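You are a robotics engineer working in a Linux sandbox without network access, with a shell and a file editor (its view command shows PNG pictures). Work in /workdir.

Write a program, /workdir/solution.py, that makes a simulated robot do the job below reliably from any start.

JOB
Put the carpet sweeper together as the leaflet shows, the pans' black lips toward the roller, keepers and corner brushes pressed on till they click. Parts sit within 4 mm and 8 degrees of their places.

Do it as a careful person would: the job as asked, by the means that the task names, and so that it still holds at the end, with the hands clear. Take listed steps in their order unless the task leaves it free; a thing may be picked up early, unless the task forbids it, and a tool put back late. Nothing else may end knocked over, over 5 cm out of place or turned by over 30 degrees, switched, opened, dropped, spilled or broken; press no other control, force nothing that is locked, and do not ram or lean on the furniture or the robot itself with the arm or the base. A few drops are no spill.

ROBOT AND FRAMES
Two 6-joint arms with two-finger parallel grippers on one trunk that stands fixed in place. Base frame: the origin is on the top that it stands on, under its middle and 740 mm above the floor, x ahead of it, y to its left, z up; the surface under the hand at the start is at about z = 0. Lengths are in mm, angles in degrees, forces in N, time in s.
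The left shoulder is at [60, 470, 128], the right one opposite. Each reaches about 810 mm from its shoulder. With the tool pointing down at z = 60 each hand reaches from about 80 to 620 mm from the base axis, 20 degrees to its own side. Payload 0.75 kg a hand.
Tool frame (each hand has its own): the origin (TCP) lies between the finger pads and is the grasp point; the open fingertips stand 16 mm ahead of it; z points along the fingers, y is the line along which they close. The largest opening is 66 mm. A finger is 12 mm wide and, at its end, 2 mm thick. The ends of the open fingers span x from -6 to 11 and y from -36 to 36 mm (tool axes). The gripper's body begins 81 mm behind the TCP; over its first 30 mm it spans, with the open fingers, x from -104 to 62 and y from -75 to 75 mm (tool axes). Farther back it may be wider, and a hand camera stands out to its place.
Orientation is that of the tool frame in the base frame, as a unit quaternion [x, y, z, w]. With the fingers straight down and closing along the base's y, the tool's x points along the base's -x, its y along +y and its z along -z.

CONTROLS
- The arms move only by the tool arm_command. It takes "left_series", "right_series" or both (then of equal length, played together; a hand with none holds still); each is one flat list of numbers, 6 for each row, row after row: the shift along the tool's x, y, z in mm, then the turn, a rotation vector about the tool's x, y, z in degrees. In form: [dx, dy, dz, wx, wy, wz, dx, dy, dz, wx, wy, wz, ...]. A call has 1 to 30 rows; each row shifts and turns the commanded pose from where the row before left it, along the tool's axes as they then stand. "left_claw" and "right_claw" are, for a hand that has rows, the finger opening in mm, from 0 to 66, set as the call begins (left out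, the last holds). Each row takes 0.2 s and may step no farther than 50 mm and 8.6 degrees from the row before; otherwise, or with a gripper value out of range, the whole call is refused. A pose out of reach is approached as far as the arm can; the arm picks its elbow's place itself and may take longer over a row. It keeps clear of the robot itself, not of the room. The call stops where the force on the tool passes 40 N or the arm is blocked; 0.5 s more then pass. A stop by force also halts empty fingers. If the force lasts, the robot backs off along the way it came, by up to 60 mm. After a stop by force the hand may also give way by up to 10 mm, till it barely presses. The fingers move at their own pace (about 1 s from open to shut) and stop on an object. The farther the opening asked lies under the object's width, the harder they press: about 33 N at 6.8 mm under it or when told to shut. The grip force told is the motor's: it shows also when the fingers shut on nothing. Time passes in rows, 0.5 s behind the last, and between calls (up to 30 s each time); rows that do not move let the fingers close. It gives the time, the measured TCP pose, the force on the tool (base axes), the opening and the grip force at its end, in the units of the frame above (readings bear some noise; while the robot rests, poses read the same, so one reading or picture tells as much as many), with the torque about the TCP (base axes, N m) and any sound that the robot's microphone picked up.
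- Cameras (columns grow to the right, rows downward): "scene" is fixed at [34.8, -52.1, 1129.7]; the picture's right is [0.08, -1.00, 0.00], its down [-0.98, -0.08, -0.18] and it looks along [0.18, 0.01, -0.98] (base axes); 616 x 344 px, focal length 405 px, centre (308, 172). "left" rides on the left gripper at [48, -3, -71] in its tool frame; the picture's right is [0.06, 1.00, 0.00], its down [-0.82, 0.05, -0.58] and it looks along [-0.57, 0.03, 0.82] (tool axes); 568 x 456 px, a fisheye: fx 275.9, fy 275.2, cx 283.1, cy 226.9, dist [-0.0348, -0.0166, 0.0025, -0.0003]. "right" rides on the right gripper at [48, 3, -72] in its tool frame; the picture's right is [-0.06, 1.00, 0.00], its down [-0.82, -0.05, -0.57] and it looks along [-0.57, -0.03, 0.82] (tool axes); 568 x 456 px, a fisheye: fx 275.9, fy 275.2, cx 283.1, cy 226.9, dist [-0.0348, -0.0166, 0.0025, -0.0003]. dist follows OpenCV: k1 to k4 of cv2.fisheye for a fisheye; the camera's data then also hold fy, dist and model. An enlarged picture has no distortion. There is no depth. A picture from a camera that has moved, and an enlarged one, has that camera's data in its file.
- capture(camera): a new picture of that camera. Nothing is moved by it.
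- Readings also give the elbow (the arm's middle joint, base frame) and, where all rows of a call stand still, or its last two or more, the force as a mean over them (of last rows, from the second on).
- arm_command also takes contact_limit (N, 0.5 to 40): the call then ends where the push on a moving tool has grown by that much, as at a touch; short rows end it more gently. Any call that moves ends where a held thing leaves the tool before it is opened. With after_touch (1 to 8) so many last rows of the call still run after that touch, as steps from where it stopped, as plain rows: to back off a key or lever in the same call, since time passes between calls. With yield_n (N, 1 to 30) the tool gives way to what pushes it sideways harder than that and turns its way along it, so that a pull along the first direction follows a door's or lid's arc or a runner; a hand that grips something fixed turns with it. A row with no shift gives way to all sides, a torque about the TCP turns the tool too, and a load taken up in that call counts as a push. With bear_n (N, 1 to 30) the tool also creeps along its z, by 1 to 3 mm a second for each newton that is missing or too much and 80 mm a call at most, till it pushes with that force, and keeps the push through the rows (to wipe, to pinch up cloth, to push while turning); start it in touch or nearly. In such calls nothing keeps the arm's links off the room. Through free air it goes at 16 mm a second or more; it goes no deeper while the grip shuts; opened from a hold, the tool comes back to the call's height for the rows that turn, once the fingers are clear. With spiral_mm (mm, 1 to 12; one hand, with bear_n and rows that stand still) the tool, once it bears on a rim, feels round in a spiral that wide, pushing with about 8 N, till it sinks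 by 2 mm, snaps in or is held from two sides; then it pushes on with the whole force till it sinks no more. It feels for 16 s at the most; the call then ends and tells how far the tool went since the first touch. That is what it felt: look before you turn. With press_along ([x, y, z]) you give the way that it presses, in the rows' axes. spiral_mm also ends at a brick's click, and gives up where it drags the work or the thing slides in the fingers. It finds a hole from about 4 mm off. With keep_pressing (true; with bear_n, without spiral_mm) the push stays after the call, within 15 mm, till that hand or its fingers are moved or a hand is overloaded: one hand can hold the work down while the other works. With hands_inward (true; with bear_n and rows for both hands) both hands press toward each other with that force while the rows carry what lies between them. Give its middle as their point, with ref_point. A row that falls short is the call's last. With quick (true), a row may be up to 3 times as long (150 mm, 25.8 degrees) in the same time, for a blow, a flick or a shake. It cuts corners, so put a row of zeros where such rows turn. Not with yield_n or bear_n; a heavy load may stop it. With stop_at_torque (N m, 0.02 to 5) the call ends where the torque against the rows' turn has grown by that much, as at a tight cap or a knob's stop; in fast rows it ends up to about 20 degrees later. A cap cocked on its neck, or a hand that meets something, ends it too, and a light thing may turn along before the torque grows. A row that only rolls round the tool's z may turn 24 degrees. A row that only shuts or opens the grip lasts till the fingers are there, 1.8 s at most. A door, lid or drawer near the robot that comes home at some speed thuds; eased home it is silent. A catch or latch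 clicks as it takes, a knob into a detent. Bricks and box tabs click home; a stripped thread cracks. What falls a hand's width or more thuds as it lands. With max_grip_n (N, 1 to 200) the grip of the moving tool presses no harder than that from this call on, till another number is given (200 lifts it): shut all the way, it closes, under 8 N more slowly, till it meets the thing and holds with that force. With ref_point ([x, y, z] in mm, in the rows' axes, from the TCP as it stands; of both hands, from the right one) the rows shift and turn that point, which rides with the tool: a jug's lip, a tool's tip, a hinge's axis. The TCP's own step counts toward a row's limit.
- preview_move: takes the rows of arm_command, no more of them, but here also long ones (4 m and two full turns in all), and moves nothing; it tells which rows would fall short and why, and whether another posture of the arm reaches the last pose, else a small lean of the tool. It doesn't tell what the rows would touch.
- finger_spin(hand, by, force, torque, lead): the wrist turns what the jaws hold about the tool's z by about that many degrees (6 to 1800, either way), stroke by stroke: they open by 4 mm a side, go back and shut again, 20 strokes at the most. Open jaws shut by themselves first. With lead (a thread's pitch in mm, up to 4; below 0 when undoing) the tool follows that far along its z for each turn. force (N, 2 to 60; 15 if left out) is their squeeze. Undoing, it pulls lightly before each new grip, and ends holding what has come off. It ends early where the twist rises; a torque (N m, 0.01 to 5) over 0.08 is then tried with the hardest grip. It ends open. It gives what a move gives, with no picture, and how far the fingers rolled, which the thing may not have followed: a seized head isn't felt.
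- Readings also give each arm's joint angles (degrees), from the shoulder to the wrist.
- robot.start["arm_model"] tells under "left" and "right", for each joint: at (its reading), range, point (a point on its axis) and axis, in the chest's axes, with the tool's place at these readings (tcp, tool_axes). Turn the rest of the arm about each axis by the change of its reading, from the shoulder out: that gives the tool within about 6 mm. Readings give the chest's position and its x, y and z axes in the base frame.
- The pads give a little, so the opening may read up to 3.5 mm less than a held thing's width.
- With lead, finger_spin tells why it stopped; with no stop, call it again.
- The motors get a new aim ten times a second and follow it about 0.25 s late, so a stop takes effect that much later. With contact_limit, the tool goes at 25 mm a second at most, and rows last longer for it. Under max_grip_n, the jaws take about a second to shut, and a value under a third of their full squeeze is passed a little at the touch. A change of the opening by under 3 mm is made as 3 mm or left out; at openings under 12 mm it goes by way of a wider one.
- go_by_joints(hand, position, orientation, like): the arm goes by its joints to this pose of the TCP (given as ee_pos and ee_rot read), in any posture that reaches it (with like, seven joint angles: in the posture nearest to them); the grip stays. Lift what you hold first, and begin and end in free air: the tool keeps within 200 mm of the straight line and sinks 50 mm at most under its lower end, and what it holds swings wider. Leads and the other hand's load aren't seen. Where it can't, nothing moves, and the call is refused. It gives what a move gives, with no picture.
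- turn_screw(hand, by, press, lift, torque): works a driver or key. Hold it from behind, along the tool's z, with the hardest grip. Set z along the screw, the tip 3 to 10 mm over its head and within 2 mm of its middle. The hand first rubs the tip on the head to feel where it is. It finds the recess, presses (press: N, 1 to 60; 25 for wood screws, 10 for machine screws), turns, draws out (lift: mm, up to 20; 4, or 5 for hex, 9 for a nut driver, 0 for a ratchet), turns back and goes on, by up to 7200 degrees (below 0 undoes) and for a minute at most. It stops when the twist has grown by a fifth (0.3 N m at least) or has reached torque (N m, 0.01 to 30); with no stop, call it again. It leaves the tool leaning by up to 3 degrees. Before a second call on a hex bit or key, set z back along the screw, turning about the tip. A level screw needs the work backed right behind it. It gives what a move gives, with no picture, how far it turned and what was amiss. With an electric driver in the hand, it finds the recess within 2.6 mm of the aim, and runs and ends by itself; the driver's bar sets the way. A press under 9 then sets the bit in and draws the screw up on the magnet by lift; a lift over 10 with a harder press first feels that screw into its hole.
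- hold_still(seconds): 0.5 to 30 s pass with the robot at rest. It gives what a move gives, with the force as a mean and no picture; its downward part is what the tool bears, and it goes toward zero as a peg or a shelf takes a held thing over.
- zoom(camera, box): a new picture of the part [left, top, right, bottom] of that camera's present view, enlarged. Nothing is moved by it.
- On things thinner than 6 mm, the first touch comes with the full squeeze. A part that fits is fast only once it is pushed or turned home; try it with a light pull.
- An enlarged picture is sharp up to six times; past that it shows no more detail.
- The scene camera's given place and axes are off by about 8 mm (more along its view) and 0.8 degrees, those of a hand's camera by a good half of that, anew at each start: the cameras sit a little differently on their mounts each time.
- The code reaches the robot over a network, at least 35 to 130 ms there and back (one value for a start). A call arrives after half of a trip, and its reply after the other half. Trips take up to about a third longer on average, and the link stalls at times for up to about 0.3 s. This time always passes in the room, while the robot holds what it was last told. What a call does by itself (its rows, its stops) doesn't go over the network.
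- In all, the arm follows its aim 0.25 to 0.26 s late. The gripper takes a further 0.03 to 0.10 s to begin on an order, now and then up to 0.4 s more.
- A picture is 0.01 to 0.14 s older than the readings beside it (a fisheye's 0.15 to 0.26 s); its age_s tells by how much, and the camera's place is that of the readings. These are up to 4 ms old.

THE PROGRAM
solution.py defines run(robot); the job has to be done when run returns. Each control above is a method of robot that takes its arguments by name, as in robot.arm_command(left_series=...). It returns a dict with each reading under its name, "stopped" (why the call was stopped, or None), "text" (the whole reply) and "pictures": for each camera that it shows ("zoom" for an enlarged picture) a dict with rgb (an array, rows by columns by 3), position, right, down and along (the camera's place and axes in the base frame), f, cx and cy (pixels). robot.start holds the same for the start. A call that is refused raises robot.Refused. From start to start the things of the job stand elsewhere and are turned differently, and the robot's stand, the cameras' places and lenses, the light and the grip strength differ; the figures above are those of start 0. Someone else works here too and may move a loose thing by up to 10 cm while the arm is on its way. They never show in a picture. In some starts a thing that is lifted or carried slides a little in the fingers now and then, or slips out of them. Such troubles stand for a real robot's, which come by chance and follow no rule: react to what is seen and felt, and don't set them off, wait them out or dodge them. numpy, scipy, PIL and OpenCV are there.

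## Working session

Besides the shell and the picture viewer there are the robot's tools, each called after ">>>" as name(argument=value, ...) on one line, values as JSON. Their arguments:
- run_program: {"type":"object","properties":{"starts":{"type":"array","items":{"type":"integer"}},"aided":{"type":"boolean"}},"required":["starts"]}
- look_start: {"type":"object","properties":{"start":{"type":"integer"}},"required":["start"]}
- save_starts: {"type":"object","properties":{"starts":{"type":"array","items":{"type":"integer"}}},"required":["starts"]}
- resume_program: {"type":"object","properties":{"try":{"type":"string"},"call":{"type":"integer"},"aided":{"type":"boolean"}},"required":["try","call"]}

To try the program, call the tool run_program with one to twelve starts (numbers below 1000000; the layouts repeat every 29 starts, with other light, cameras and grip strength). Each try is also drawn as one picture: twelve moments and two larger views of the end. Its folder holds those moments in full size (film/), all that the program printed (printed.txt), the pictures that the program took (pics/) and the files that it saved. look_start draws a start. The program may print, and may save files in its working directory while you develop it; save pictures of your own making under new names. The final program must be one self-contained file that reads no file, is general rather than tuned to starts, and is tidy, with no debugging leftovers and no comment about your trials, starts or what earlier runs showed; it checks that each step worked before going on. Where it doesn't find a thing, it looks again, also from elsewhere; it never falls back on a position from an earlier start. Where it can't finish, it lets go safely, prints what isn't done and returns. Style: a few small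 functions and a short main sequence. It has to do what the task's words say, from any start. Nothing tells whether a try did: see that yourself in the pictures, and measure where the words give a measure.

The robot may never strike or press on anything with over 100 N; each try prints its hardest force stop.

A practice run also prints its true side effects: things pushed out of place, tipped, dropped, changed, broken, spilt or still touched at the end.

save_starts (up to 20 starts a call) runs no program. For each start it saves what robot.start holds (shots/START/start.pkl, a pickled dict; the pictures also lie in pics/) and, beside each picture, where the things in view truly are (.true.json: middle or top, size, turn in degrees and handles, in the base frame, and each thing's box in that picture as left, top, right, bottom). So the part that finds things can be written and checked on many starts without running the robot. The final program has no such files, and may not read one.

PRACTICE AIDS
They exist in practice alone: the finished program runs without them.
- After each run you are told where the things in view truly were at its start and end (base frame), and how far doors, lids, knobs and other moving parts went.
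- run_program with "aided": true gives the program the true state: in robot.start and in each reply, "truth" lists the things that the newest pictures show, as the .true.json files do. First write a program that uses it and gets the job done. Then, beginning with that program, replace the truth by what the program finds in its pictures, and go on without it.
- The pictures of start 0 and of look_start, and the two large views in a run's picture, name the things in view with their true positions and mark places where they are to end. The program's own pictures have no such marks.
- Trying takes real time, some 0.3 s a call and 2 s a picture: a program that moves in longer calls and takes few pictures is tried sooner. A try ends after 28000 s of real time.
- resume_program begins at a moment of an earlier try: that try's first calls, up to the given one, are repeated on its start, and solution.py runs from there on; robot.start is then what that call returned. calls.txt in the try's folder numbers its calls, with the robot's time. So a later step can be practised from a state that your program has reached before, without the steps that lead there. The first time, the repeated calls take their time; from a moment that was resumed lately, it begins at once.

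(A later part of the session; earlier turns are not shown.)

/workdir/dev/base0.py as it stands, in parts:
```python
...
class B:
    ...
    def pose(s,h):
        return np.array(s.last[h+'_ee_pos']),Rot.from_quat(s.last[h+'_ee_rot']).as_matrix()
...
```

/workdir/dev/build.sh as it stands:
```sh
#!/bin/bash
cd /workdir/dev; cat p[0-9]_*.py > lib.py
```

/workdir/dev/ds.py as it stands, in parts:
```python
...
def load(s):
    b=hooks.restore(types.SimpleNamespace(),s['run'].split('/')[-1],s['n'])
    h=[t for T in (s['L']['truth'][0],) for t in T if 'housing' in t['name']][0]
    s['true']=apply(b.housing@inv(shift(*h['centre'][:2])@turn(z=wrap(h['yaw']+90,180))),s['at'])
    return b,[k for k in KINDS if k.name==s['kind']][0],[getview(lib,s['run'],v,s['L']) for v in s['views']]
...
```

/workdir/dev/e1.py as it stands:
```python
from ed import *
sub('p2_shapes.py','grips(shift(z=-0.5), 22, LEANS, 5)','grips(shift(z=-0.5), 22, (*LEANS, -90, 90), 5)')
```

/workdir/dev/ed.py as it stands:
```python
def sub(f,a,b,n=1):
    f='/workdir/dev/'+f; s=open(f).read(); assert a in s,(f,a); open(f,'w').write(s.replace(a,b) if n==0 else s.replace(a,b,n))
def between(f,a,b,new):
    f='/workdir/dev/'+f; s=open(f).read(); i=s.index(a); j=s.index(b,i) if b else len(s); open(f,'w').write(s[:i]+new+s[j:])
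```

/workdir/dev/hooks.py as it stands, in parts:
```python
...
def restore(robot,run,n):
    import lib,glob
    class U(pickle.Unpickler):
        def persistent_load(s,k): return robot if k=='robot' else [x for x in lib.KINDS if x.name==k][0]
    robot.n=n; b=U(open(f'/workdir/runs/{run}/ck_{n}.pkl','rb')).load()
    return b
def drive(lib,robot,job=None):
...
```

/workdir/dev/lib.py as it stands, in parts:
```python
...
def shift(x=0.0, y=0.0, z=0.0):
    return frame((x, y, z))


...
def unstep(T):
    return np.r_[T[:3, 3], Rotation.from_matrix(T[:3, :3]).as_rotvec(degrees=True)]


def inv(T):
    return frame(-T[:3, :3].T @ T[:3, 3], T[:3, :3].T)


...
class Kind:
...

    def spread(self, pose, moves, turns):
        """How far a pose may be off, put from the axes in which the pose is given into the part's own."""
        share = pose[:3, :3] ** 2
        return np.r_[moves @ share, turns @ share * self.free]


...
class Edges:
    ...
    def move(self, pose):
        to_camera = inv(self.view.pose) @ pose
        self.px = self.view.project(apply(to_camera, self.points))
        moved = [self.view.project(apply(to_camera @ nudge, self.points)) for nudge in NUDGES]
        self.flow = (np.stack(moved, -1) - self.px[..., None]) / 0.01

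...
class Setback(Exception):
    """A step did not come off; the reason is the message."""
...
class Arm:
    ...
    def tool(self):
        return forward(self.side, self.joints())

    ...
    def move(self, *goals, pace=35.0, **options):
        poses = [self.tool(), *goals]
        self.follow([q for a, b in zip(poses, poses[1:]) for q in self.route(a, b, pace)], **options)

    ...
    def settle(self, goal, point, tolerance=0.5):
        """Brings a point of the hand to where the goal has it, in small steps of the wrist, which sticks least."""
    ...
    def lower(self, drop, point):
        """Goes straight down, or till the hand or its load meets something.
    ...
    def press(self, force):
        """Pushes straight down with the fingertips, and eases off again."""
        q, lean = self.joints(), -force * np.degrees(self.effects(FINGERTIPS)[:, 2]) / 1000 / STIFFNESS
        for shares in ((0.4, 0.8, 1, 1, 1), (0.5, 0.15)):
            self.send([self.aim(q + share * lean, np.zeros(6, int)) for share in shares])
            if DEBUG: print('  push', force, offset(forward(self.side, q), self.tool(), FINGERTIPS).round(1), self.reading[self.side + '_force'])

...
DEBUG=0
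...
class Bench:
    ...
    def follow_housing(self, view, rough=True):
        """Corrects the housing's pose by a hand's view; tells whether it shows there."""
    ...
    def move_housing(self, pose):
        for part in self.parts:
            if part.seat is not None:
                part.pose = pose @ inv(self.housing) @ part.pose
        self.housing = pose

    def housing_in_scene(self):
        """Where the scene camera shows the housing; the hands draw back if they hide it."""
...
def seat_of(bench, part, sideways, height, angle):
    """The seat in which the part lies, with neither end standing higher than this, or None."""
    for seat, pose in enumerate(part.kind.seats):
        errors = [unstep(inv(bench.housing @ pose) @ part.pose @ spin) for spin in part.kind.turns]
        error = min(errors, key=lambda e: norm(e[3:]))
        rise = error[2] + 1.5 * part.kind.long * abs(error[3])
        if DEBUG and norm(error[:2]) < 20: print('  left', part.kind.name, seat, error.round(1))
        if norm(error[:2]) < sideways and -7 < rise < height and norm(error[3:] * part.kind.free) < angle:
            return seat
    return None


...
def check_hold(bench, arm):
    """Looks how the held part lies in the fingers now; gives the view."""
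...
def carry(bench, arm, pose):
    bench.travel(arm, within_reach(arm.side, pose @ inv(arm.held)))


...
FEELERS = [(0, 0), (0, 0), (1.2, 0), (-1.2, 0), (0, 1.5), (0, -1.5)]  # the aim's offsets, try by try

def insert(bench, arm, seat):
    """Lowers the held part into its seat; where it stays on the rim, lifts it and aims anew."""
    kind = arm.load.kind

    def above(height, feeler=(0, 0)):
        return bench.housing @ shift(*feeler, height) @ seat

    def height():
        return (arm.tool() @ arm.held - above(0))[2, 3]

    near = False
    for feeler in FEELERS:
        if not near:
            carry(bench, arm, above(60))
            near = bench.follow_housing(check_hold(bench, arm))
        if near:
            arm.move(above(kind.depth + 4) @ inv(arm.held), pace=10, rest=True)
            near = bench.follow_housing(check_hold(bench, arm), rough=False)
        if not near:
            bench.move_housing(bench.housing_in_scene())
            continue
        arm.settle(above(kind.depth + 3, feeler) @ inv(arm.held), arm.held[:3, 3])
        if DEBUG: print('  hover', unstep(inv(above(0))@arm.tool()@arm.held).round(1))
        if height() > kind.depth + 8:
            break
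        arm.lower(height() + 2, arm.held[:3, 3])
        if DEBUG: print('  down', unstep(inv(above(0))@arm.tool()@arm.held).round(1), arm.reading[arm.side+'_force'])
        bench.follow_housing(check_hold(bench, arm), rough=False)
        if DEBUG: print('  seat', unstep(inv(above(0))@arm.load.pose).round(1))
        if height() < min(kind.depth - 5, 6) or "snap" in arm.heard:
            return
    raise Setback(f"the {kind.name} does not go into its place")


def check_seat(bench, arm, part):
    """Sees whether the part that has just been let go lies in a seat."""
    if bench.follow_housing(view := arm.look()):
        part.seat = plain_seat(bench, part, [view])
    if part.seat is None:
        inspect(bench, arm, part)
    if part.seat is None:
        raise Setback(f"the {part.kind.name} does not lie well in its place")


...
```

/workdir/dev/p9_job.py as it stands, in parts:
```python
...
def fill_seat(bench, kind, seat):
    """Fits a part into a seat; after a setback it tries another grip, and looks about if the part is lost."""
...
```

```bash
cd /workdir/dev; export OMP_NUM_THREADS=1 OPENBLAS_NUM_THREADS=1; python - <<'E'
from ed import *
sub('p2_shapes.py','''    def spread(self, pose, moves, turns):''','''    def rise(self, error):
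        """How far the higher end stands over its place, given how the part is shifted and turned from there."""
        return error[2] + 1.5 * self.long * abs(error[3])

    def spread(self, pose, moves, turns):''')
sub('p9_job.py','''        rise = error[2] + 1.5 * part.kind.long * abs(error[3])
''','''        rise = part.kind.rise(error)
''')
between('p9_job.py','def insert(','def check_seat(','''def insert(bench, arm, seat):
    """Lowers the held part into its seat; where it stays on the rim, lifts it and aims anew."""
    kind = arm.load.kind

    def above(height, feeler=(0, 0)):
        return bench.housing @ shift(*feeler, height) @ seat

    def error():
        return unstep(inv(above(0)) @ arm.tool() @ arm.held)

    def height():
        return (arm.tool() @ arm.held - above(0))[2, 3]

    near = False
    for feeler in FEELERS:
        if not near:
            carry(bench, arm, above(60))
            near = bench.follow_housing(check_hold(bench, arm))
        if near:
            arm.move(above(kind.depth + 4) @ inv(arm.held), pace=10, rest=True)
            near = bench.follow_housing(check_hold(bench, arm), rough=False)
        if not near:
            bench.move_housing(bench.housing_in_scene())
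            continue
        arm.settle(above(kind.depth + 3, feeler) @ inv(arm.held), arm.held[:3, 3])
        if DEBUG: print('  hover', error().round(1))
        if height() > kind.depth + 8:
            break
        arm.lower(height() + 2, arm.held[:3, 3])
        if DEBUG: print('  down', error().round(1), arm.reading[arm.side+'_force'])
        bench.follow_housing(check_hold(bench, arm), rough=False)
        if DEBUG: print('  seat', error().round(1))
        if kind.rise(height(), error()[3]) < min(kind.depth - 3.5, 11.5) or "snap" in arm.heard:
            return
    raise Setback(f"the {kind.name} does not go into its place")


''')
sub('p2_shapes.py','''    def rise(self, error):
        """How far the higher end stands over its place, given how the part is shifted and turned from there."""
        return error[2] + 1.5 * self.long * abs(error[3])
''','''    def rise(self, pose):
        """How high the higher end of the part stands in this pose, if its ends are counted level with its middle."""
        return pose[2, 3] + 86 * self.long * abs(pose[2, 1])
''')
sub('p9_job.py','''        rise = part.kind.rise(error)
''','''        rise = part.kind.rise(inv(bench.housing) @ part.pose) - pose[2, 3]
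''')
sub('p9_job.py','''    def error():
        return unstep(inv(above(0)) @ arm.tool() @ arm.held)

''','')
sub('p9_job.py','''        if kind.rise(height(), error()[3]) < min(kind.depth - 3.5, 11.5) or "snap" in arm.heard:
''','''        rise = kind.rise(inv(bench.housing) @ arm.load.pose) - seat[2, 3]
        if rise < min(kind.depth - 3.5, 11.5) or "snap" in arm.heard:
''')
sub('p9_job.py',"error().round(1)","unstep(inv(above(0))@arm.tool()@arm.held).round(1)",0)
sub('p2_shapes.py','''        """How high the higher end of the part stands in this pose, if its ends are counted level with its middle."""''','''        """The height of the part's middle line at its higher end."""''')
E
./build.sh; sed -n '/^def seat_of/,/^def plain/p;/^def insert/,/^def check_seat/p' lib.py
```

```text
def seat_of(bench, part, sideways, height, angle):
    """The seat in which the part lies, with neither end standing higher than this, or None."""
    for seat, pose in enumerate(part.kind.seats):
        errors = [unstep(inv(bench.housing @ pose) @ part.pose @ spin) for spin in part.kind.turns]
        error = min(errors, key=lambda e: norm(e[3:]))
        rise = part.kind.rise(inv(bench.housing) @ part.pose) - pose[2, 3]
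        if DEBUG and norm(error[:2]) < 20: print('  left', part.kind.name, seat, error.round(1))
        if norm(error[:2]) < sideways and -7 < rise < height and norm(error[3:] * part.kind.free) < angle:
            return seat
    return None


def plain_seat(bench, part, views):
def insert(bench, arm, seat):
    """Lowers the held part into its seat; where it stays on the rim, lifts it and aims anew."""
    kind = arm.load.kind

    def above(height, feeler=(0, 0)):
        return bench.housing @ shift(*feeler, height) @ seat

    def height():
        return (arm.tool() @ arm.held - above(0))[2, 3]

    near = False
    for feeler in FEELERS:
        if not near:
            carry(bench, arm, above(60))
            near = bench.follow_housing(check_hold(bench, arm))
        if near:
            arm.move(above(kind.depth + 4) @ inv(arm.held), pace=10, rest=True)
            near = bench.follow_housing(check_hold(bench, arm), rough=False)
        if not near:
            bench.move_housing(bench.housing_in_scene())
            continue
        arm.settle(above(kind.depth + 3, feeler) @ inv(arm.held), arm.held[:3, 3])
        if DEBUG: print('  hover', unstep(inv(above(0))@arm.tool()@arm.held).round(1))
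        if height() > kind.depth + 8:
            break
        arm.lower(height() + 2, arm.held[:3, 3])
        if DEBUG: print('  down', unstep(inv(above(0))@arm.tool()@arm.held).round(1), arm.reading[arm.side+'_force'])
        bench.follow_housing(check_hold(bench, arm), rough=False)
        if DEBUG: print('  seat', unstep(inv(above(0))@arm.tool()@arm.held).round(1))
        rise = kind.rise(inv(bench.housing) @ arm.load.pose) - seat[2, 3]
        if rise < min(kind.depth - 3.5, 11.5) or "snap" in arm.heard:
            return
    raise Setback(f"the {kind.name} does not go into its place")


def check_seat(bench, arm, part):
```

>>> run_program(starts=[164,171,147,150,152,154,158,169])

```text
start 164: the program ran to its end; ended at 1486 s after 518 calls; force stops 0; side effects: none; picture: runs/036_start164/film.png
truly, at the start (base frame, mm): carpet sweeper housing middle [316.0, 39.0, 24.0], turned -97.0 degrees; brush roller middle [409.0, 346.0, 29.0], turned -92.0 degrees; sweeper comb middle [344.0, 349.0, 31.0], turned -92.0 degrees; dust pan middle [425.0, -260.0, 30.0], turned -90.0 degrees; sweeper wheel middle [259.0, -164.0, 31.0], turned -90.0 degrees; sweeper wheel middle [259.0, -228.0, 31.0], turned -90.0 degrees; sweeper comb middle [299.0, 350.0, 31.0], turned -92.0 degrees; dust pan middle [338.0, -260.0, 30.0], turned -90.0 degrees; sweeper wheel middle [259.0, -292.0, 31.0], turned -90.0 degrees; sweeper wheel middle [259.0, -356.0, 31.0], turned -90.0 degrees; axle keeper middle [170.0, 237.0, 15.0], turned 90.0 degrees; corner brush middle [59.0, -104.0, 12.0], turned -157.0 degrees; corner brush middle [31.0, -216.0, 12.0], turned 47.0 degrees; axle keeper middle [104.0, 310.0, 14.0], turned -61.0 degrees; corner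 brush middle [228.0, -482.0, 12.0], turned -82.0 degrees; corner brush middle [142.0, -91.0, 12.0], turned -164.0 degrees
truly, at the end (base frame, mm): carpet sweeper housing middle [296.0, 5.0, 24.0], turned -90.0 degrees; brush roller middle [297.0, 4.0, 38.0], turned 90.0 degrees; sweeper comb middle [327.0, 6.0, 35.0], turned 90.0 degrees; dust pan middle [370.0, 6.0, 31.0], turned -90.0 degrees; sweeper wheel middle [259.0, -164.0, 31.0], turned -90.0 degrees; sweeper wheel middle [259.0, -228.0, 31.0], turned -90.0 degrees; sweeper comb middle [267.0, 5.0, 35.0], turned -90.0 degrees; dust pan middle [224.0, 3.0, 31.0], turned 90.0 degrees; sweeper wheel middle [259.0, -292.0, 31.0], turned -90.0 degrees; sweeper wheel middle [259.0, -356.0, 31.0], turned -90.0 degrees; axle keeper middle [170.0, 237.0, 15.0], turned 90.0 degrees; corner brush middle [359.0, -106.0, 17.0], turned 54.0 degrees; corner brush middle [31.0, -216.0, 12.0], turned 47.0 degrees; axle keeper middle [104.0, 310.0, 14.0], turned -61.0 degrees; corner brush middle [228.0, -482.0, 12.0], turned -82.0 degrees; corner brush middle [142.0, -91.0, 12.0], turned -164.0 degrees
take hold of the corner brush where it lies
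corner brush: there is no way to take hold of the corner brush where it lies
corner brush: there is no way to take hold of the corner brush where it lies
corner brush: there is no way to take hold of the corner brush where it lies
corner brush: there is no way to take hold of the corner brush where it lies
corner brush: there is no way to take hold of the corner brush where it lies
corner brush: there is no way to take hold of the corner brush where it lies
corner brush: there is no way to take hold of the corner brush where it lies
corner brush: there is no way to take hold of the corner brush where it lies
corner brush: there is no way to take hold of the corner brush where it lies
corner brush: there is no way to take hold of the corner brush where it lies
corner brush: there is no way to take hold of the corner brush where it lies
corner brush: there is no way to take hold of the corner brush where it lies
Stopped: a corner brush would not go into its place
Not done: corner brush 1, corner brush 2, corner brush 3, corner brush 4, wheel
 518 calls

start 171: the program ran to its end; ended at 1167 s after 645 calls; force stops 0; side effects: none; picture: runs/036_start171/film.png
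truly, at the start (base frame, mm): carpet sweeper housing middle [292.0, 26.0, 24.0], turned -91.0 degrees; brush roller middle [412.0, 366.0, 29.0], turned -89.0 degrees; sweeper comb middle [347.0, 365.0, 31.0], turned -89.0 degrees; dust pan middle [425.0, -260.0, 30.0], turned -90.0 degrees; sweeper wheel middle [259.0, -164.0, 31.0], turned -90.0 degrees; sweeper wheel middle [259.0, -228.0, 31.0], turned -90.0 degrees; sweeper comb middle [302.0, 365.0, 31.0], turned -89.0 degrees; dust pan middle [338.0, -260.0, 30.0], turned -90.0 degrees; sweeper wheel middle [259.0, -292.0, 31.0], turned -90.0 degrees; sweeper wheel middle [259.0, -356.0, 31.0], turned -90.0 degrees; axle keeper middle [272.0, 368.0, 16.0], turned 175.0 degrees; corner brush middle [74.0, -105.0, 12.0], turned -34.0 degrees; corner brush middle [367.0, -470.0, 12.0], turned 148.0 degrees; axle keeper middle [109.0, 66.0, 12.0], turned -169.0 degrees; corner brush middle [446.0, -87.0, 12.0], turned 117.0 degrees; corner brush middle [262.0, -479.0, 12.0], turned -23.0 degrees
truly, at the end (base frame, mm): carpet sweeper housing middle [292.0, 26.0, 24.0], turned -90.0 degrees; brush roller middle [293.0, 27.0, 38.0], turned -91.0 degrees; sweeper comb middle [262.0, 27.0, 35.0], turned 90.0 degrees; dust pan middle [366.0, 26.0, 31.0], turned -90.0 degrees; sweeper wheel middle [346.0, 136.0, 36.0], turned 90.0 degrees; sweeper wheel middle [344.0, -85.0, 36.0], turned -90.0 degrees; sweeper comb middle [322.0, 25.0, 35.0], turned 90.0 degrees; dust pan middle [220.0, 27.0, 31.0], turned 90.0 degrees; sweeper wheel middle [239.0, -85.0, 36.0], turned 89.0 degrees; sweeper wheel middle [241.0, 136.0, 36.0], turned -90.0 degrees; axle keeper middle [293.0, 116.0, 48.0], turned -90.0 degrees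; corner brush middle [384.0, -86.0, 50.0], turned 130.0 degrees; corner brush middle [386.0, 136.0, 50.0], turned -87.0 degrees; axle keeper middle [292.0, -64.0, 48.0], turned 89.0 degrees; corner brush middle [201.0, 138.0, 50.0], turned 100.0 degrees; corner brush middle [199.0, -84.0, 50.0], turned -176.0 degrees
pan: the pan has been moved
The sweeper is put together.
 645 calls

start 147: the program ran to its end; ended at 1173 s after 665 calls; force stops 0; side effects: none; picture: runs/036_start147/film.png
truly, at the start (base frame, mm): carpet sweeper housing middle [332.0, 2.0, 24.0], turned -91.0 degrees; brush roller middle [467.0, 300.0, 29.0], turned -90.0 degrees; sweeper comb middle [403.0, 300.0, 31.0], turned -90.0 degrees; dust pan middle [476.0, -341.0, 30.0], turned -91.0 degrees; sweeper wheel middle [309.0, -214.0, 31.0], turned -90.0 degrees; sweeper wheel middle [309.0, -278.0, 31.0], turned -90.0 degrees; sweeper comb middle [358.0, 300.0, 31.0], turned -90.0 degrees; dust pan middle [35.0, -261.0, 26.0], turned 107.0 degrees; sweeper wheel middle [309.0, -342.0, 31.0], turned -90.0 degrees; sweeper wheel middle [309.0, -406.0, 31.0], turned -90.0 degrees; axle keeper middle [207.0, 187.0, 15.0], turned -90.0 degrees; corner brush middle [314.0, -480.0, 12.0], turned -22.0 degrees; corner brush middle [486.0, -68.0, 12.0], turned -156.0 degrees; axle keeper middle [66.0, 299.0, 12.0], turned -7.0 degrees; corner brush middle [156.0, -197.0, 12.0], turned -84.0 degrees; corner brush middle [217.0, -383.0, 16.0], turned 61.0 degrees
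truly, at the end (base frame, mm): carpet sweeper housing middle [332.0, 2.0, 24.0], turned -91.0 degrees; brush roller middle [332.0, 4.0, 38.0], turned -91.0 degrees; sweeper comb middle [302.0, 2.0, 35.0], turned 89.0 degrees; dust pan middle [260.0, 5.0, 31.0], turned 89.0 degrees; sweeper wheel middle [278.0, -107.0, 36.0], turned 89.0 degrees; sweeper wheel middle [381.0, -110.0, 36.0], turned 89.0 degrees; sweeper comb middle [362.0, 0.0, 35.0], turned -91.0 degrees; dust pan middle [405.0, 1.0, 31.0], turned -91.0 degrees; sweeper wheel middle [283.0, 113.0, 36.0], turned 89.0 degrees; sweeper wheel middle [387.0, 111.0, 36.0], turned 89.0 degrees; axle keeper middle [334.0, 92.0, 48.0], turned -92.0 degrees; corner brush middle [427.0, 111.0, 50.0], turned -108.0 degrees; corner brush middle [242.0, 115.0, 50.0], turned -127.0 degrees; axle keeper middle [330.0, -88.0, 48.0], turned 89.0 degrees; corner brush middle [422.0, -111.0, 50.0], turned 1.0 degrees; corner brush middle [237.0, -107.0, 50.0], turned 15.0 degrees
pan: stopped in row 6 (right hand): the held thing left the tool; the commanded
The sweeper is put together.
 665 calls

start 150: the program ran to its end; ended at 1031 s after 603 calls; force stops 0; side effects: none; picture: runs/036_start150/film.png
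truly, at the start (base frame, mm): carpet sweeper housing middle [328.0, -10.0, 24.0], turned -90.0 degrees; brush roller middle [467.0, 300.0, 29.0], turned -90.0 degrees; sweeper comb middle [403.0, 300.0, 31.0], turned -90.0 degrees; dust pan middle [475.0, -310.0, 30.0], turned -90.0 degrees; sweeper wheel middle [309.0, -214.0, 31.0], turned -90.0 degrees; sweeper wheel middle [309.0, -278.0, 31.0], turned -90.0 degrees; sweeper comb middle [358.0, 300.0, 31.0], turned -90.0 degrees; dust pan middle [590.0, -334.0, 26.0], turned 87.0 degrees; sweeper wheel middle [309.0, -342.0, 31.0], turned -90.0 degrees; sweeper wheel middle [309.0, -406.0, 31.0], turned -90.0 degrees; axle keeper middle [198.0, 233.0, 14.0], turned 12.0 degrees; corner brush middle [372.0, -464.0, 12.0], turned -177.0 degrees; corner brush middle [68.0, -141.0, 12.0], turned 17.0 degrees; axle keeper middle [251.0, 300.0, 18.0], turned 0.0 degrees; corner brush middle [413.0, -192.0, 16.0], turned -5.0 degrees; corner brush middle [134.0, -166.0, 12.0], turned 167.0 degrees
truly, at the end (base frame, mm): carpet sweeper housing middle [328.0, -11.0, 24.0], turned -90.0 degrees; brush roller middle [328.0, -9.0, 38.0], turned -89.0 degrees; sweeper comb middle [298.0, -12.0, 35.0], turned -89.0 degrees; dust pan middle [400.0, -12.0, 31.0], turned -90.0 degrees; sweeper wheel middle [379.0, 99.0, 36.0], turned 91.0 degrees; sweeper wheel middle [381.0, -120.0, 36.0], turned 91.0 degrees; sweeper comb middle [358.0, -10.0, 35.0], turned 90.0 degrees; dust pan middle [256.0, -10.0, 31.0], turned 90.0 degrees; sweeper wheel middle [276.0, 99.0, 36.0], turned -89.0 degrees; sweeper wheel middle [277.0, -123.0, 36.0], turned 91.0 degrees; axle keeper middle [329.0, -101.0, 48.0], turned 90.0 degrees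; corner brush middle [236.0, -122.0, 50.0], turned -72.0 degrees; corner brush middle [420.0, 101.0, 50.0], turned 33.0 degrees; axle keeper middle [328.0, 79.0, 48.0], turned 91.0 degrees; corner brush middle [421.0, -121.0, 50.0], turned -36.0 degrees; corner brush middle [235.0, 100.0, 50.0], turned 97.0 degrees
The sweeper is put together.
 603 calls

start 152: the program ran to its end; ended at 1851 s after 885 calls; force stops 0; side effects: none; picture: runs/036_start152/film.png
truly, at the start (base frame, mm): carpet sweeper housing middle [337.0, 31.0, 24.0], turned -90.0 degrees; brush roller middle [468.0, 350.0, 29.0], turned -90.0 degrees; sweeper comb middle [403.0, 350.0, 31.0], turned -90.0 degrees; dust pan middle [412.0, -242.0, 30.0], turned 81.0 degrees; sweeper wheel middle [309.0, -164.0, 31.0], turned -90.0 degrees; sweeper wheel middle [309.0, -228.0, 31.0], turned -90.0 degrees; sweeper comb middle [358.0, 350.0, 31.0], turned -90.0 degrees; dust pan middle [45.0, -262.0, 26.0], turned 124.0 degrees; sweeper wheel middle [309.0, -292.0, 31.0], turned -90.0 degrees; sweeper wheel middle [309.0, -356.0, 31.0], turned -90.0 degrees; axle keeper middle [103.0, 112.0, 12.0], turned 146.0 degrees; corner brush middle [494.0, -14.0, 12.0], turned 14.0 degrees; corner brush middle [449.0, -375.0, 16.0], turned 34.0 degrees; axle keeper middle [239.0, 424.0, 15.0], turned -72.0 degrees; corner brush middle [247.0, -459.0, 12.0], turned 143.0 degrees; corner brush middle [116.0, -78.0, 12.0], turned -96.0 degrees
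truly, at the end (base frame, mm): carpet sweeper housing middle [337.0, 31.0, 24.0], turned -90.0 degrees; brush roller middle [337.0, 33.0, 38.0], turned 89.0 degrees; sweeper comb middle [367.0, 30.0, 35.0], turned 90.0 degrees; dust pan middle [264.0, 31.0, 31.0], turned 90.0 degrees; sweeper wheel middle [285.0, 144.0, 36.0], turned -90.0 degrees; sweeper wheel middle [389.0, -79.0, 36.0], turned 90.0 degrees; sweeper comb middle [307.0, 30.0, 35.0], turned 90.0 degrees; dust pan middle [409.0, 30.0, 31.0], turned -91.0 degrees; sweeper wheel middle [390.0, 141.0, 36.0], turned -90.0 degrees; sweeper wheel middle [285.0, -79.0, 36.0], turned 90.0 degrees; axle keeper middle [338.0, 121.0, 48.0], turned -90.0 degrees; corner brush middle [245.0, 142.0, 50.0], turned 19.0 degrees; corner brush middle [430.0, 141.0, 50.0], turned 51.0 degrees; axle keeper middle [337.0, -59.0, 48.0], turned 89.0 degrees; corner brush middle [244.0, -80.0, 50.0], turned 22.0 degrees; corner brush middle [429.0, -81.0, 50.0], turned -137.0 degrees
pan: stopped in row 22 (right hand): the held thing left the tool; the commanded
pan: the pan has been moved
pan: the pan is not between the fingers
pan: the pan has been moved
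pan: there is no way to take hold of the pan where it lies
pan: the pan is not where it was
pan: there is no way to take hold of the pan where it lies
The sweeper is put together.
 885 calls

start 154: the program ran to its end; ended at 1484 s after 549 calls; force stops 0; side effects: none; picture: runs/036_start154/film.png
truly, at the start (base frame, mm): carpet sweeper housing middle [338.0, -5.0, 24.0], turned -90.0 degrees; brush roller middle [467.0, 300.0, 29.0], turned -90.0 degrees; sweeper comb middle [403.0, 300.0, 31.0], turned -90.0 degrees; dust pan middle [286.0, -511.0, 26.0], turned -169.0 degrees; sweeper wheel middle [309.0, -214.0, 31.0], turned -90.0 degrees; sweeper wheel middle [309.0, -278.0, 31.0], turned -90.0 degrees; sweeper comb middle [358.0, 300.0, 31.0], turned -90.0 degrees; dust pan middle [388.0, -310.0, 30.0], turned -90.0 degrees; sweeper wheel middle [309.0, -342.0, 31.0], turned -90.0 degrees; sweeper wheel middle [309.0, -406.0, 31.0], turned -90.0 degrees; axle keeper middle [223.0, 168.0, 15.0], turned 106.0 degrees; corner brush middle [500.0, -95.0, 12.0], turned 96.0 degrees; corner brush middle [200.0, -163.0, 12.0], turned -5.0 degrees; axle keeper middle [185.0, 326.0, 12.0], turned -14.0 degrees; corner brush middle [136.0, -44.0, 12.0], turned 134.0 degrees; corner brush middle [153.0, -301.0, 12.0], turned -16.0 degrees
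truly, at the end (base frame, mm): carpet sweeper housing middle [338.0, -5.0, 24.0], turned -90.0 degrees; brush roller middle [338.0, -3.0, 38.0], turned -90.0 degrees; sweeper comb middle [308.0, -4.0, 35.0], turned 90.0 degrees; dust pan middle [266.0, -6.0, 31.0], turned 90.0 degrees; sweeper wheel middle [309.0, -214.0, 31.0], turned -90.0 degrees; sweeper wheel middle [309.0, -278.0, 31.0], turned -90.0 degrees; sweeper comb middle [368.0, -5.0, 35.0], turned -90.0 degrees; dust pan middle [410.0, -5.0, 31.0], turned -90.0 degrees; sweeper wheel middle [309.0, -342.0, 31.0], turned -90.0 degrees; sweeper wheel middle [309.0, -406.0, 31.0], turned -90.0 degrees; axle keeper middle [224.0, 169.0, 15.0], turned 106.0 degrees; corner brush middle [290.0, 106.0, 17.0], turned -2.0 degrees; corner brush middle [431.0, -116.0, 50.0], turned 68.0 degrees; axle keeper middle [185.0, 326.0, 12.0], turned -14.0 degrees; corner brush middle [430.0, 106.0, 50.0], turned 149.0 degrees; corner brush middle [246.0, -116.0, 50.0], turned -65.0 degrees
ake hold of the corner brush where it lies
corner brush: there is no way to take hold of the corner brush where it lies
corner brush: there is no way to take hold of the corner brush where it lies
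corner brush: there is no way to take hold of the corner brush where it lies
corner brush: there is no way to take hold of the corner brush where it lies
corner brush: there is no way to take hold of the corner brush where it lies
corner brush: there is no way to take hold of the corner brush where it lies
corner brush: there is no way to take hold of the corner brush where it lies
corner brush: there is no way to take hold of the corner brush where it lies
corner brush: there is no way to take hold of the corner brush where it lies
corner brush: there is no way to take hold of the corner brush where it lies
corner brush: there is no way to take hold of the corner brush where it lies
corner brush: there is no way to take hold of the corner brush where it lies
Stopped: a corner brush would not go into its place
Not done: corner brush 4, wheel 1, wheel 2, wheel 3, wheel 4, keeper 1, keeper 2
 549 calls

start 158: the program ran to its end; ended at 1098 s after 638 calls; force stops 0; side effects: none; picture: runs/036_start158/film.png
truly, at the start (base frame, mm): carpet sweeper housing middle [363.0, -114.0, 24.0], turned -92.0 degrees; brush roller middle [467.0, 200.0, 29.0], turned -90.0 degrees; sweeper comb middle [403.0, 200.0, 31.0], turned -90.0 degrees; dust pan middle [475.0, -410.0, 30.0], turned -90.0 degrees; sweeper wheel middle [309.0, -314.0, 31.0], turned -90.0 degrees; sweeper wheel middle [309.0, -378.0, 31.0], turned -90.0 degrees; sweeper comb middle [358.0, 200.0, 31.0], turned -90.0 degrees; dust pan middle [388.0, -410.0, 30.0], turned -90.0 degrees; sweeper wheel middle [309.0, -442.0, 31.0], turned -90.0 degrees; sweeper wheel middle [309.0, -506.0, 31.0], turned -90.0 degrees; axle keeper middle [118.0, 63.0, 12.0], turned 173.0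 degrees; corner brush middle [137.0, -325.0, 12.0], turned 131.0 degrees; corner brush middle [200.0, -61.0, 12.0], turned -177.0 degrees; axle keeper middle [364.0, 49.0, 12.0], turned -90.0 degrees; corner brush middle [173.0, -598.0, 12.0], turned -30.0 degrees; corner brush middle [250.0, -359.0, 16.0], turned 15.0 degrees
truly, at the end (base frame, mm): carpet sweeper housing middle [363.0, -114.0, 24.0], turned -92.0 degrees; brush roller middle [363.0, -112.0, 38.0], turned -92.0 degrees; sweeper comb middle [333.0, -112.0, 35.0], turned -92.0 degrees; dust pan middle [290.0, -111.0, 31.0], turned 89.0 degrees; sweeper wheel middle [418.0, -4.0, 36.0], turned -92.0 degrees; sweeper wheel middle [411.0, -225.0, 36.0], turned -92.0 degrees; sweeper comb middle [393.0, -115.0, 35.0], turned 88.0 degrees; dust pan middle [437.0, -115.0, 31.0], turned -92.0 degrees; sweeper wheel middle [307.0, -222.0, 36.0], turned -92.0 degrees; sweeper wheel middle [314.0, -1.0, 36.0], turned 88.0 degrees; axle keeper middle [366.0, -24.0, 48.0], turned -92.0 degrees; corner brush middle [459.0, -6.0, 50.0], turned -56.0 degrees; corner brush middle [451.0, -228.0, 50.0], turned -37.0 degrees; axle keeper middle [360.0, -204.0, 48.0], turned -92.0 degrees; corner brush middle [274.0, 0.0, 50.0], turned 163.0 degrees; corner brush middle [266.0, -222.0, 50.0], turned 12.0 degrees
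pan: stopped in row 6 (right hand): the held thing left the tool; the commanded
corner brush: the corner brush has been moved
The sweeper is put together.
 638 calls

start 169: the program ran to its end; ended at 1007 s after 569 calls; force stops 0; side effects: none; picture: runs/036_start169/film.png
truly, at the start (base frame, mm): carpet sweeper housing middle [320.0, -113.0, 24.0], turned -89.0 degrees; brush roller middle [467.0, 200.0, 29.0], turned -90.0 degrees; sweeper comb middle [403.0, 200.0, 31.0], turned -90.0 degrees; dust pan middle [450.0, -397.0, 30.0], turned -89.0 degrees; sweeper wheel middle [282.0, -304.0, 31.0], turned -89.0 degrees; sweeper wheel middle [283.0, -368.0, 31.0], turned -89.0 degrees; sweeper comb middle [358.0, 200.0, 31.0], turned -90.0 degrees; dust pan middle [540.0, -463.0, 26.0], turned 93.0 degrees; sweeper wheel middle [284.0, -432.0, 31.0], turned -89.0 degrees; sweeper wheel middle [285.0, -496.0, 31.0], turned -89.0 degrees; axle keeper middle [303.0, 200.0, 18.0], turned 0.0 degrees; corner brush middle [481.0, -122.0, 12.0], turned 18.0 degrees; corner brush middle [304.0, -636.0, 12.0], turned -169.0 degrees; axle keeper middle [193.0, 189.0, 14.0], turned 30.0 degrees; corner brush middle [450.0, -514.0, 16.0], turned -10.0 degrees; corner brush middle [158.0, -582.0, 12.0], turned -124.0 degrees
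truly, at the end (base frame, mm): carpet sweeper housing middle [320.0, -113.0, 24.0], turned -89.0 degrees; brush roller middle [321.0, -111.0, 38.0], turned -89.0 degrees; sweeper comb middle [291.0, -112.0, 35.0], turned -89.0 degrees; dust pan middle [394.0, -110.0, 31.0], turned -89.0 degrees; sweeper wheel middle [371.0, 0.0, 36.0], turned 91.0 degrees; sweeper wheel middle [375.0, -222.0, 36.0], turned -89.0 degrees; sweeper comb middle [351.0, -113.0, 35.0], turned 91.0 degrees; dust pan middle [248.0, -113.0, 31.0], turned 91.0 degrees; sweeper wheel middle [271.0, -223.0, 36.0], turned -89.0 degrees; sweeper wheel middle [266.0, -1.0, 36.0], turned 91.0 degrees; axle keeper middle [322.0, -203.0, 48.0], turned -89.0 degrees; corner brush middle [411.0, 0.0, 50.0], turned 106.0 degrees; corner brush middle [226.0, -3.0, 50.0], turned -77.0 degrees; axle keeper middle [319.0, -23.0, 48.0], turned -89.0 degrees; corner brush middle [415.0, -222.0, 50.0], turned 52.0 degrees; corner brush middle [230.0, -225.0, 50.0], turned -137.0 degrees
pan: the pan is not where it was
The sweeper is put together.
 569 calls
```

```bash
cd /workdir; for s in 164 154; do n=$(grep -n "corner brush:" runs/036_start$s/out.txt | head -1 | cut -d: -f1); sed -n "$((n-32)),$((n+12))p" runs/036_start$s/out.txt | cut -c1-150; echo ======; done
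```

```text
  part 0.98 0.63 [-0.   0.1  0.1  0.1  0.1  0. ]
  housing 0.96 [-0.5 -0.1 -0.1  0.2  0.4 -0.2]
  seat [-0.7  0.8  0.3  0.3  0.4  0.4]
  housing 0.87 [0.1 0.4 0.  0.  0.2 0.2]
  part 0.91 0.82 [-0.3  0.1  0.4 -0.1 -0.7  0. ]
  left pan 1 [-0.8  1.   0.4  0.3 -0.1  0.2]
corner brush 0 338
 plan right 5 22 cost 0.3 0.3 0.0 to [ 388. -101.   50.   -0.    0.    1.]
  way up 4.0 -1.6
  part 0.81 0.91 [ 0.3 -1.3 -4.2 -0.1 -0.1 -0. ]
  part 0.89 0.87 [-0.3 -0.5 -1.  -0.1 -0.1  0. ]
  part 0.84 0.82 [ 0.2  0.2  0.4 -0.1 -0.  -0. ]
  grip 20.2 29.8 [ 0.1 -0.3  0.3 -0.6  1.3  0.3]
  held 20.2
  part 0.86 0.8 [ 0.  -0.1  0.3 -0.  -0.1 -0. ]
  housing 0.83 [-0.3 -1.3 -0.9  0.1 -0.3 -0. ]
  held 20.2
  part 0.87 0.81 [-0. -0.  0.  0. -0. -0.]
  housing 0.87 [ 0.  -0.1 -0.5  0.1 -0.1  0.1]
  hover [ 2.5 -0.6 11.7  1.5  2.3  0.1]
  down [ 5.3 -2.1  7.6  1.3  2.1  0.1] [-0.4, 0.2, 7.0]
  held 20.2
  part 0.86 0.81 [ 0.  0.  0.  0.  0. -0.]
  housing 0.8 [-0.1  0.2  0.1 -0.   0.  -0. ]
  seat [ 5.5 -1.9  7.5  1.3  2.2  0.1]
  housing 0.8 [ 0.4  0.2  0.1  0.   0.  -0. ]
  part 0.14 0.01 [ 0.3  0.3 -0.2  0.1 -0.1  0. ]
  part 0.26 0.49 [  1.4 -12.7   3.5  -2.8  -8.8   0.2]
  housing 0.85 [ 0.4 -0.5  0.6 -0.2  0.1  0. ]
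  housing 0.92 [ 1.1  0.7  0.5  0.3  0.  -0.2]
  part 0.14 -0.16 [ 3.2 -1.3 -1.3 -0.  -0.2 -0. ]
  part 0.28 0.38 [  7.6 -22.1  -9.2  -1.1   4.3   0.1]
corner brush: the corner brush does not lie well in its place; trying again
corner brush 0 376
  housing 0.89 [-1.2  0.2 -0.5  0.1  0.   0.1]
 examine corner brush [ 385. -107.   57.] 0.68 [ 360. -102.   17. -178.  -27.   -8.] 385
  way up 8.3 -5.6
corner brush 0 385
 plan right 11 22 cost 113.9 0.7 12.3 to [112.  35.  11.  88.  24.  24.]
 plan right 11 22 cost 113.9 0.3 13.3 to [116. -22.  11.  88.  24.  24.]
corner brush: there is no way to take hold of the corner brush where it lies; trying again
corner brush 0 385
  housing 0.91 [ 0.2 -0.   0.2  0.   0.1  0.1]
 examine corner brush [ 360. -102.   17.] 0.72 [ 360. -103.   18.  -27.  176.   -6.] 394
  way up 11.6 -8.9
======
  part 0.99 0.87 [-1.4  0.  -5.2 -0.   0.   0. ]
  part 0.98 0.88 [-0.   0.1 -0.5 -0.   0.  -0. ]
  part 1.0 0.88 [-0.6 -0.9  1.5  0.  -0.   0. ]
  grip 20.6 33.4 [ 0.6 -0.1 -0.1 -0.5 -0.4  0. ]
  held 20.3
  part 0.98 0.6 [-0.2  0.4  1.3 -0.3 -0.2  0. ]
  housing 0.94 [-0.2  0.6 -0.4 -0.1 -0.  -0. ]
  held 20.3
  part 0.97 0.57 [ 0.1  0.   0.3 -0.  -0.3 -0. ]
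  housing 0.93 [ 0.1  0.5  0.5  0.1  0.1 -0. ]
  hover [-0.2 -0.1 13.9 -0.4 -0.8 -0.2]
  down [ 1.4  1.5  6.6  0.1 -1.5 -0.3] [-1.0, 0.5, 6.7]
  held 19.9
  part 0.98 0.63 [ 0.2 -0.1  0.5  0.1 -0.1  0. ]
  housing 0.96 [ 0.3 -0.5 -0.5  0.  -0.   0.1]
  seat [ 1.7  2.1  7.5  0.1 -1.6 -0.4]
  held 19.9
  part 0.99 0.66 [ 0.   0.   0.1  0.  -0.2 -0. ]
  housing 0.97 [-0.   0.1 -0.2  0.   0.  -0.1]
  hover [-0.2 -0.  13.4 -0.8 -0.4 -0.1]
  down [ 1.   0.5  7.5 -0.4 -1.1 -0.2] [0.4, 3.4, 4.0]
  held 19.9
  part 1.0 0.65 [ 0.1  0.   0.   0.  -0.2 -0. ]
  housing 0.97 [ 0.   0.   0.1  0.  -0.1 -0. ]
  seat [ 1.   0.4  7.4 -0.4 -1.2 -0.2]
  housing 0.94 [-0.  -0.   0.3 -0.1  0.2  0.2]
  part 0.13 -0.01 [-0.8  3.1  0.7 -0.6 -0.1  0. ]
  part 0.13 -0.01 [ 2.1  3.8  0.5 -1.5  0.8  0. ]
  housing 0.98 [ 0.   0.7 -0.9  0.2 -0.2  0. ]
  housing 0.76 [ 1.3 -0.7 -0.4  0.1 -0.2  0. ]
  part 0.22 -0.0 [-0.3 -1.   2.6 -0.   0.5  0. ]
  part 0.15 -0.0 [-0.3 -0.8  3.4 -2.2  3.2 -0. ]
corner brush: the corner brush does not lie well in its place; trying again
corner brush 3 397
  housing 0.79 [-0.4 -0.6 -0.1 -0.2  0.1 -0.1]
 examine corner brush [238. 109.  56.] 0.59 [ 281.  109.   20. -113. -127.  -10.] 407
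  way up 6.2 -8.2
corner brush 3 407
 plan left 11 22 cost 110.4 0.3 11.8 to [103.  44.  11.  69.  69.  69.]
 plan left 11 22 cost 110.4 0.3 11.8 to [98. 72. 11. 52. 91. 91.]
corner brush: there is no way to take hold of the corner brush where it lies; trying again
corner brush 3 407
  housing 0.85 [-1.   0.8 -0.1  0.   0.3 -0.1]
 examine corner brush [281. 109.  20.] 0.6 [281. 107.  19. 118. 133.  -2.] 417
  way up 8.7 -7.3
======
```

```bash
cd /workdir/dev; export OMP_NUM_THREADS=1 OPENBLAS_NUM_THREADS=1; cat tr.py; grep -n "^corner brush . \|^wheel 0\|^keeper . " ../runs/036_start154/out.txt | head -5;  grep -n "^corner brush . " ../runs/036_start164/out.txt | head -2; python - <<'E'
from ed import *
sub('p9_job.py','''        if DEBUG: print('  down', unstep(inv(above(0))@arm.tool()@arm.held).round(1), arm.reading[arm.side+'_force'])
        bench.follow''','''        if DEBUG: print('  down', unstep(inv(above(0))@arm.tool()@arm.held).round(1), arm.reading[arm.side+'_force'])
        if DEBUG and kind.stud: check_hold(bench, arm); print('  at', bench.robot.n)
        if kind.stud and height() < kind.depth - 2.5:
            arm.press(14)
        bench.follow''')
sub('p9_job.py','''rise < min(kind.depth - 3.5, 11.5) or''','''rise < (4 if kind.stud else min(kind.depth - 3.5, 11.5)) or''')
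E
./build.sh; cat > ../solution.py <<'E'
import sys; sys.path.insert(0,'/workdir/dev')
import hooks,lib
lib.DEBUG=1; lib.checkpoint=hooks.checkpoint
def job(robot,benches):
    b=hooks.restore(robot,'036_start154',N); benches.append(b)
    for s in range(4): lib.fill_seat(b,lib.BRUSH,s)
def run(robot):
    hooks.drive(lib,robot,job)
E
grep -c "" ../runs/036_start154/calls.txt
```

```text
# tr.py RUN name a b : true pose of the named parts in the housing's frame, when it changes
import pickle,sys,numpy as np
from lib import *
np.set_printoptions(precision=1,suppress=True,linewidth=200)
run,name=sys.argv[1:3]; a,b=map(int,sys.argv[3:5])
L=pickle.load(open(f"/workdir/runs/{run.replace('_','_start')}/log.pkl",'rb'))
H=None;last=None
for n,T in sorted(L['truth'].items()):
    for t in T:
        if 'housing' in t['name']: H=shift(*t['centre'][:2])@turn(z=wrap(t['yaw']+90,180))
    if a<=n<=b:
        s=[(apply(inv(H),t['centre']).round(1).tolist(),round(float(t['yaw']-heading(H[:2,0]))),t['tilt'],t['foot_top_z']) for t in T if name in t['name']]
        s=[x for x in s if len(sys.argv)>5 or norm(np.array(x[0][:2]))<170]
        if s!=last and s: print(n,s); last=s
150:corner brush 0 233
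179:corner brush 1 278
205:corner brush 2 310
234:corner brush 3 352
270:corner brush 3 397
238:corner brush 0 338
265:corner brush 0 376
549
```

```bash
cd /workdir; sed -i "s/,N)/,233)/" solution.py
```

```text
(no output)
```

>>> resume_program(try="036_start154", call=233, aided=true)

```text
start 154: the program ran to its end; ended at 652 s after 170 calls; force stops 0; side effects: none; picture: runs/037_start154/film.png
truly, at the start (base frame, mm): carpet sweeper housing middle [338.0, -5.0, 24.0], turned -90.0 degrees; brush roller middle [467.0, 300.0, 29.0], turned -90.0 degrees; sweeper comb middle [403.0, 300.0, 31.0], turned -90.0 degrees; dust pan middle [286.0, -511.0, 26.0], turned -169.0 degrees; sweeper wheel middle [309.0, -214.0, 31.0], turned -90.0 degrees; sweeper wheel middle [309.0, -278.0, 31.0], turned -90.0 degrees; sweeper comb middle [358.0, 300.0, 31.0], turned -90.0 degrees; dust pan middle [388.0, -310.0, 30.0], turned -90.0 degrees; sweeper wheel middle [309.0, -342.0, 31.0], turned -90.0 degrees; sweeper wheel middle [309.0, -406.0, 31.0], turned -90.0 degrees; axle keeper middle [223.0, 168.0, 15.0], turned 106.0 degrees; corner brush middle [500.0, -95.0, 12.0], turned 96.0 degrees; corner brush middle [200.0, -163.0, 12.0], turned -5.0 degrees; axle keeper middle [185.0, 326.0, 12.0], turned -14.0 degrees; corner brush middle [136.0, -44.0, 12.0], turned 134.0 degrees; corner brush middle [153.0, -301.0, 12.0], turned -16.0 degrees
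truly, at the end (base frame, mm): carpet sweeper housing middle [338.0, -5.0, 24.0], turned -90.0 degrees; brush roller middle [337.0, -3.0, 38.0], turned -90.0 degrees; sweeper comb middle [308.0, -4.0, 35.0], turned 90.0 degrees; dust pan middle [265.0, -7.0, 31.0], turned 90.0 degrees; sweeper wheel middle [309.0, -213.0, 31.0], turned -90.0 degrees; sweeper wheel middle [309.0, -277.0, 31.0], turned -90.0 degrees; sweeper comb middle [368.0, -5.0, 35.0], turned -90.0 degrees; dust pan middle [410.0, -5.0, 31.0], turned -90.0 degrees; sweeper wheel middle [309.0, -341.0, 31.0], turned -90.0 degrees; sweeper wheel middle [309.0, -405.0, 31.0], turned -90.0 degrees; axle keeper middle [224.0, 169.0, 15.0], turned 106.0 degrees; corner brush middle [245.0, 105.0, 50.0], turned 129.0 degrees; corner brush middle [431.0, -116.0, 50.0], turned 79.0 degrees; axle keeper middle [185.0, 326.0, 12.0], turned -14.0 degrees; corner brush middle [430.0, 106.0, 50.0], turned 146.0 degrees; parts tray middle [364.0, 300.0, 18.0], turned -90.0 degrees
 403 calls
```

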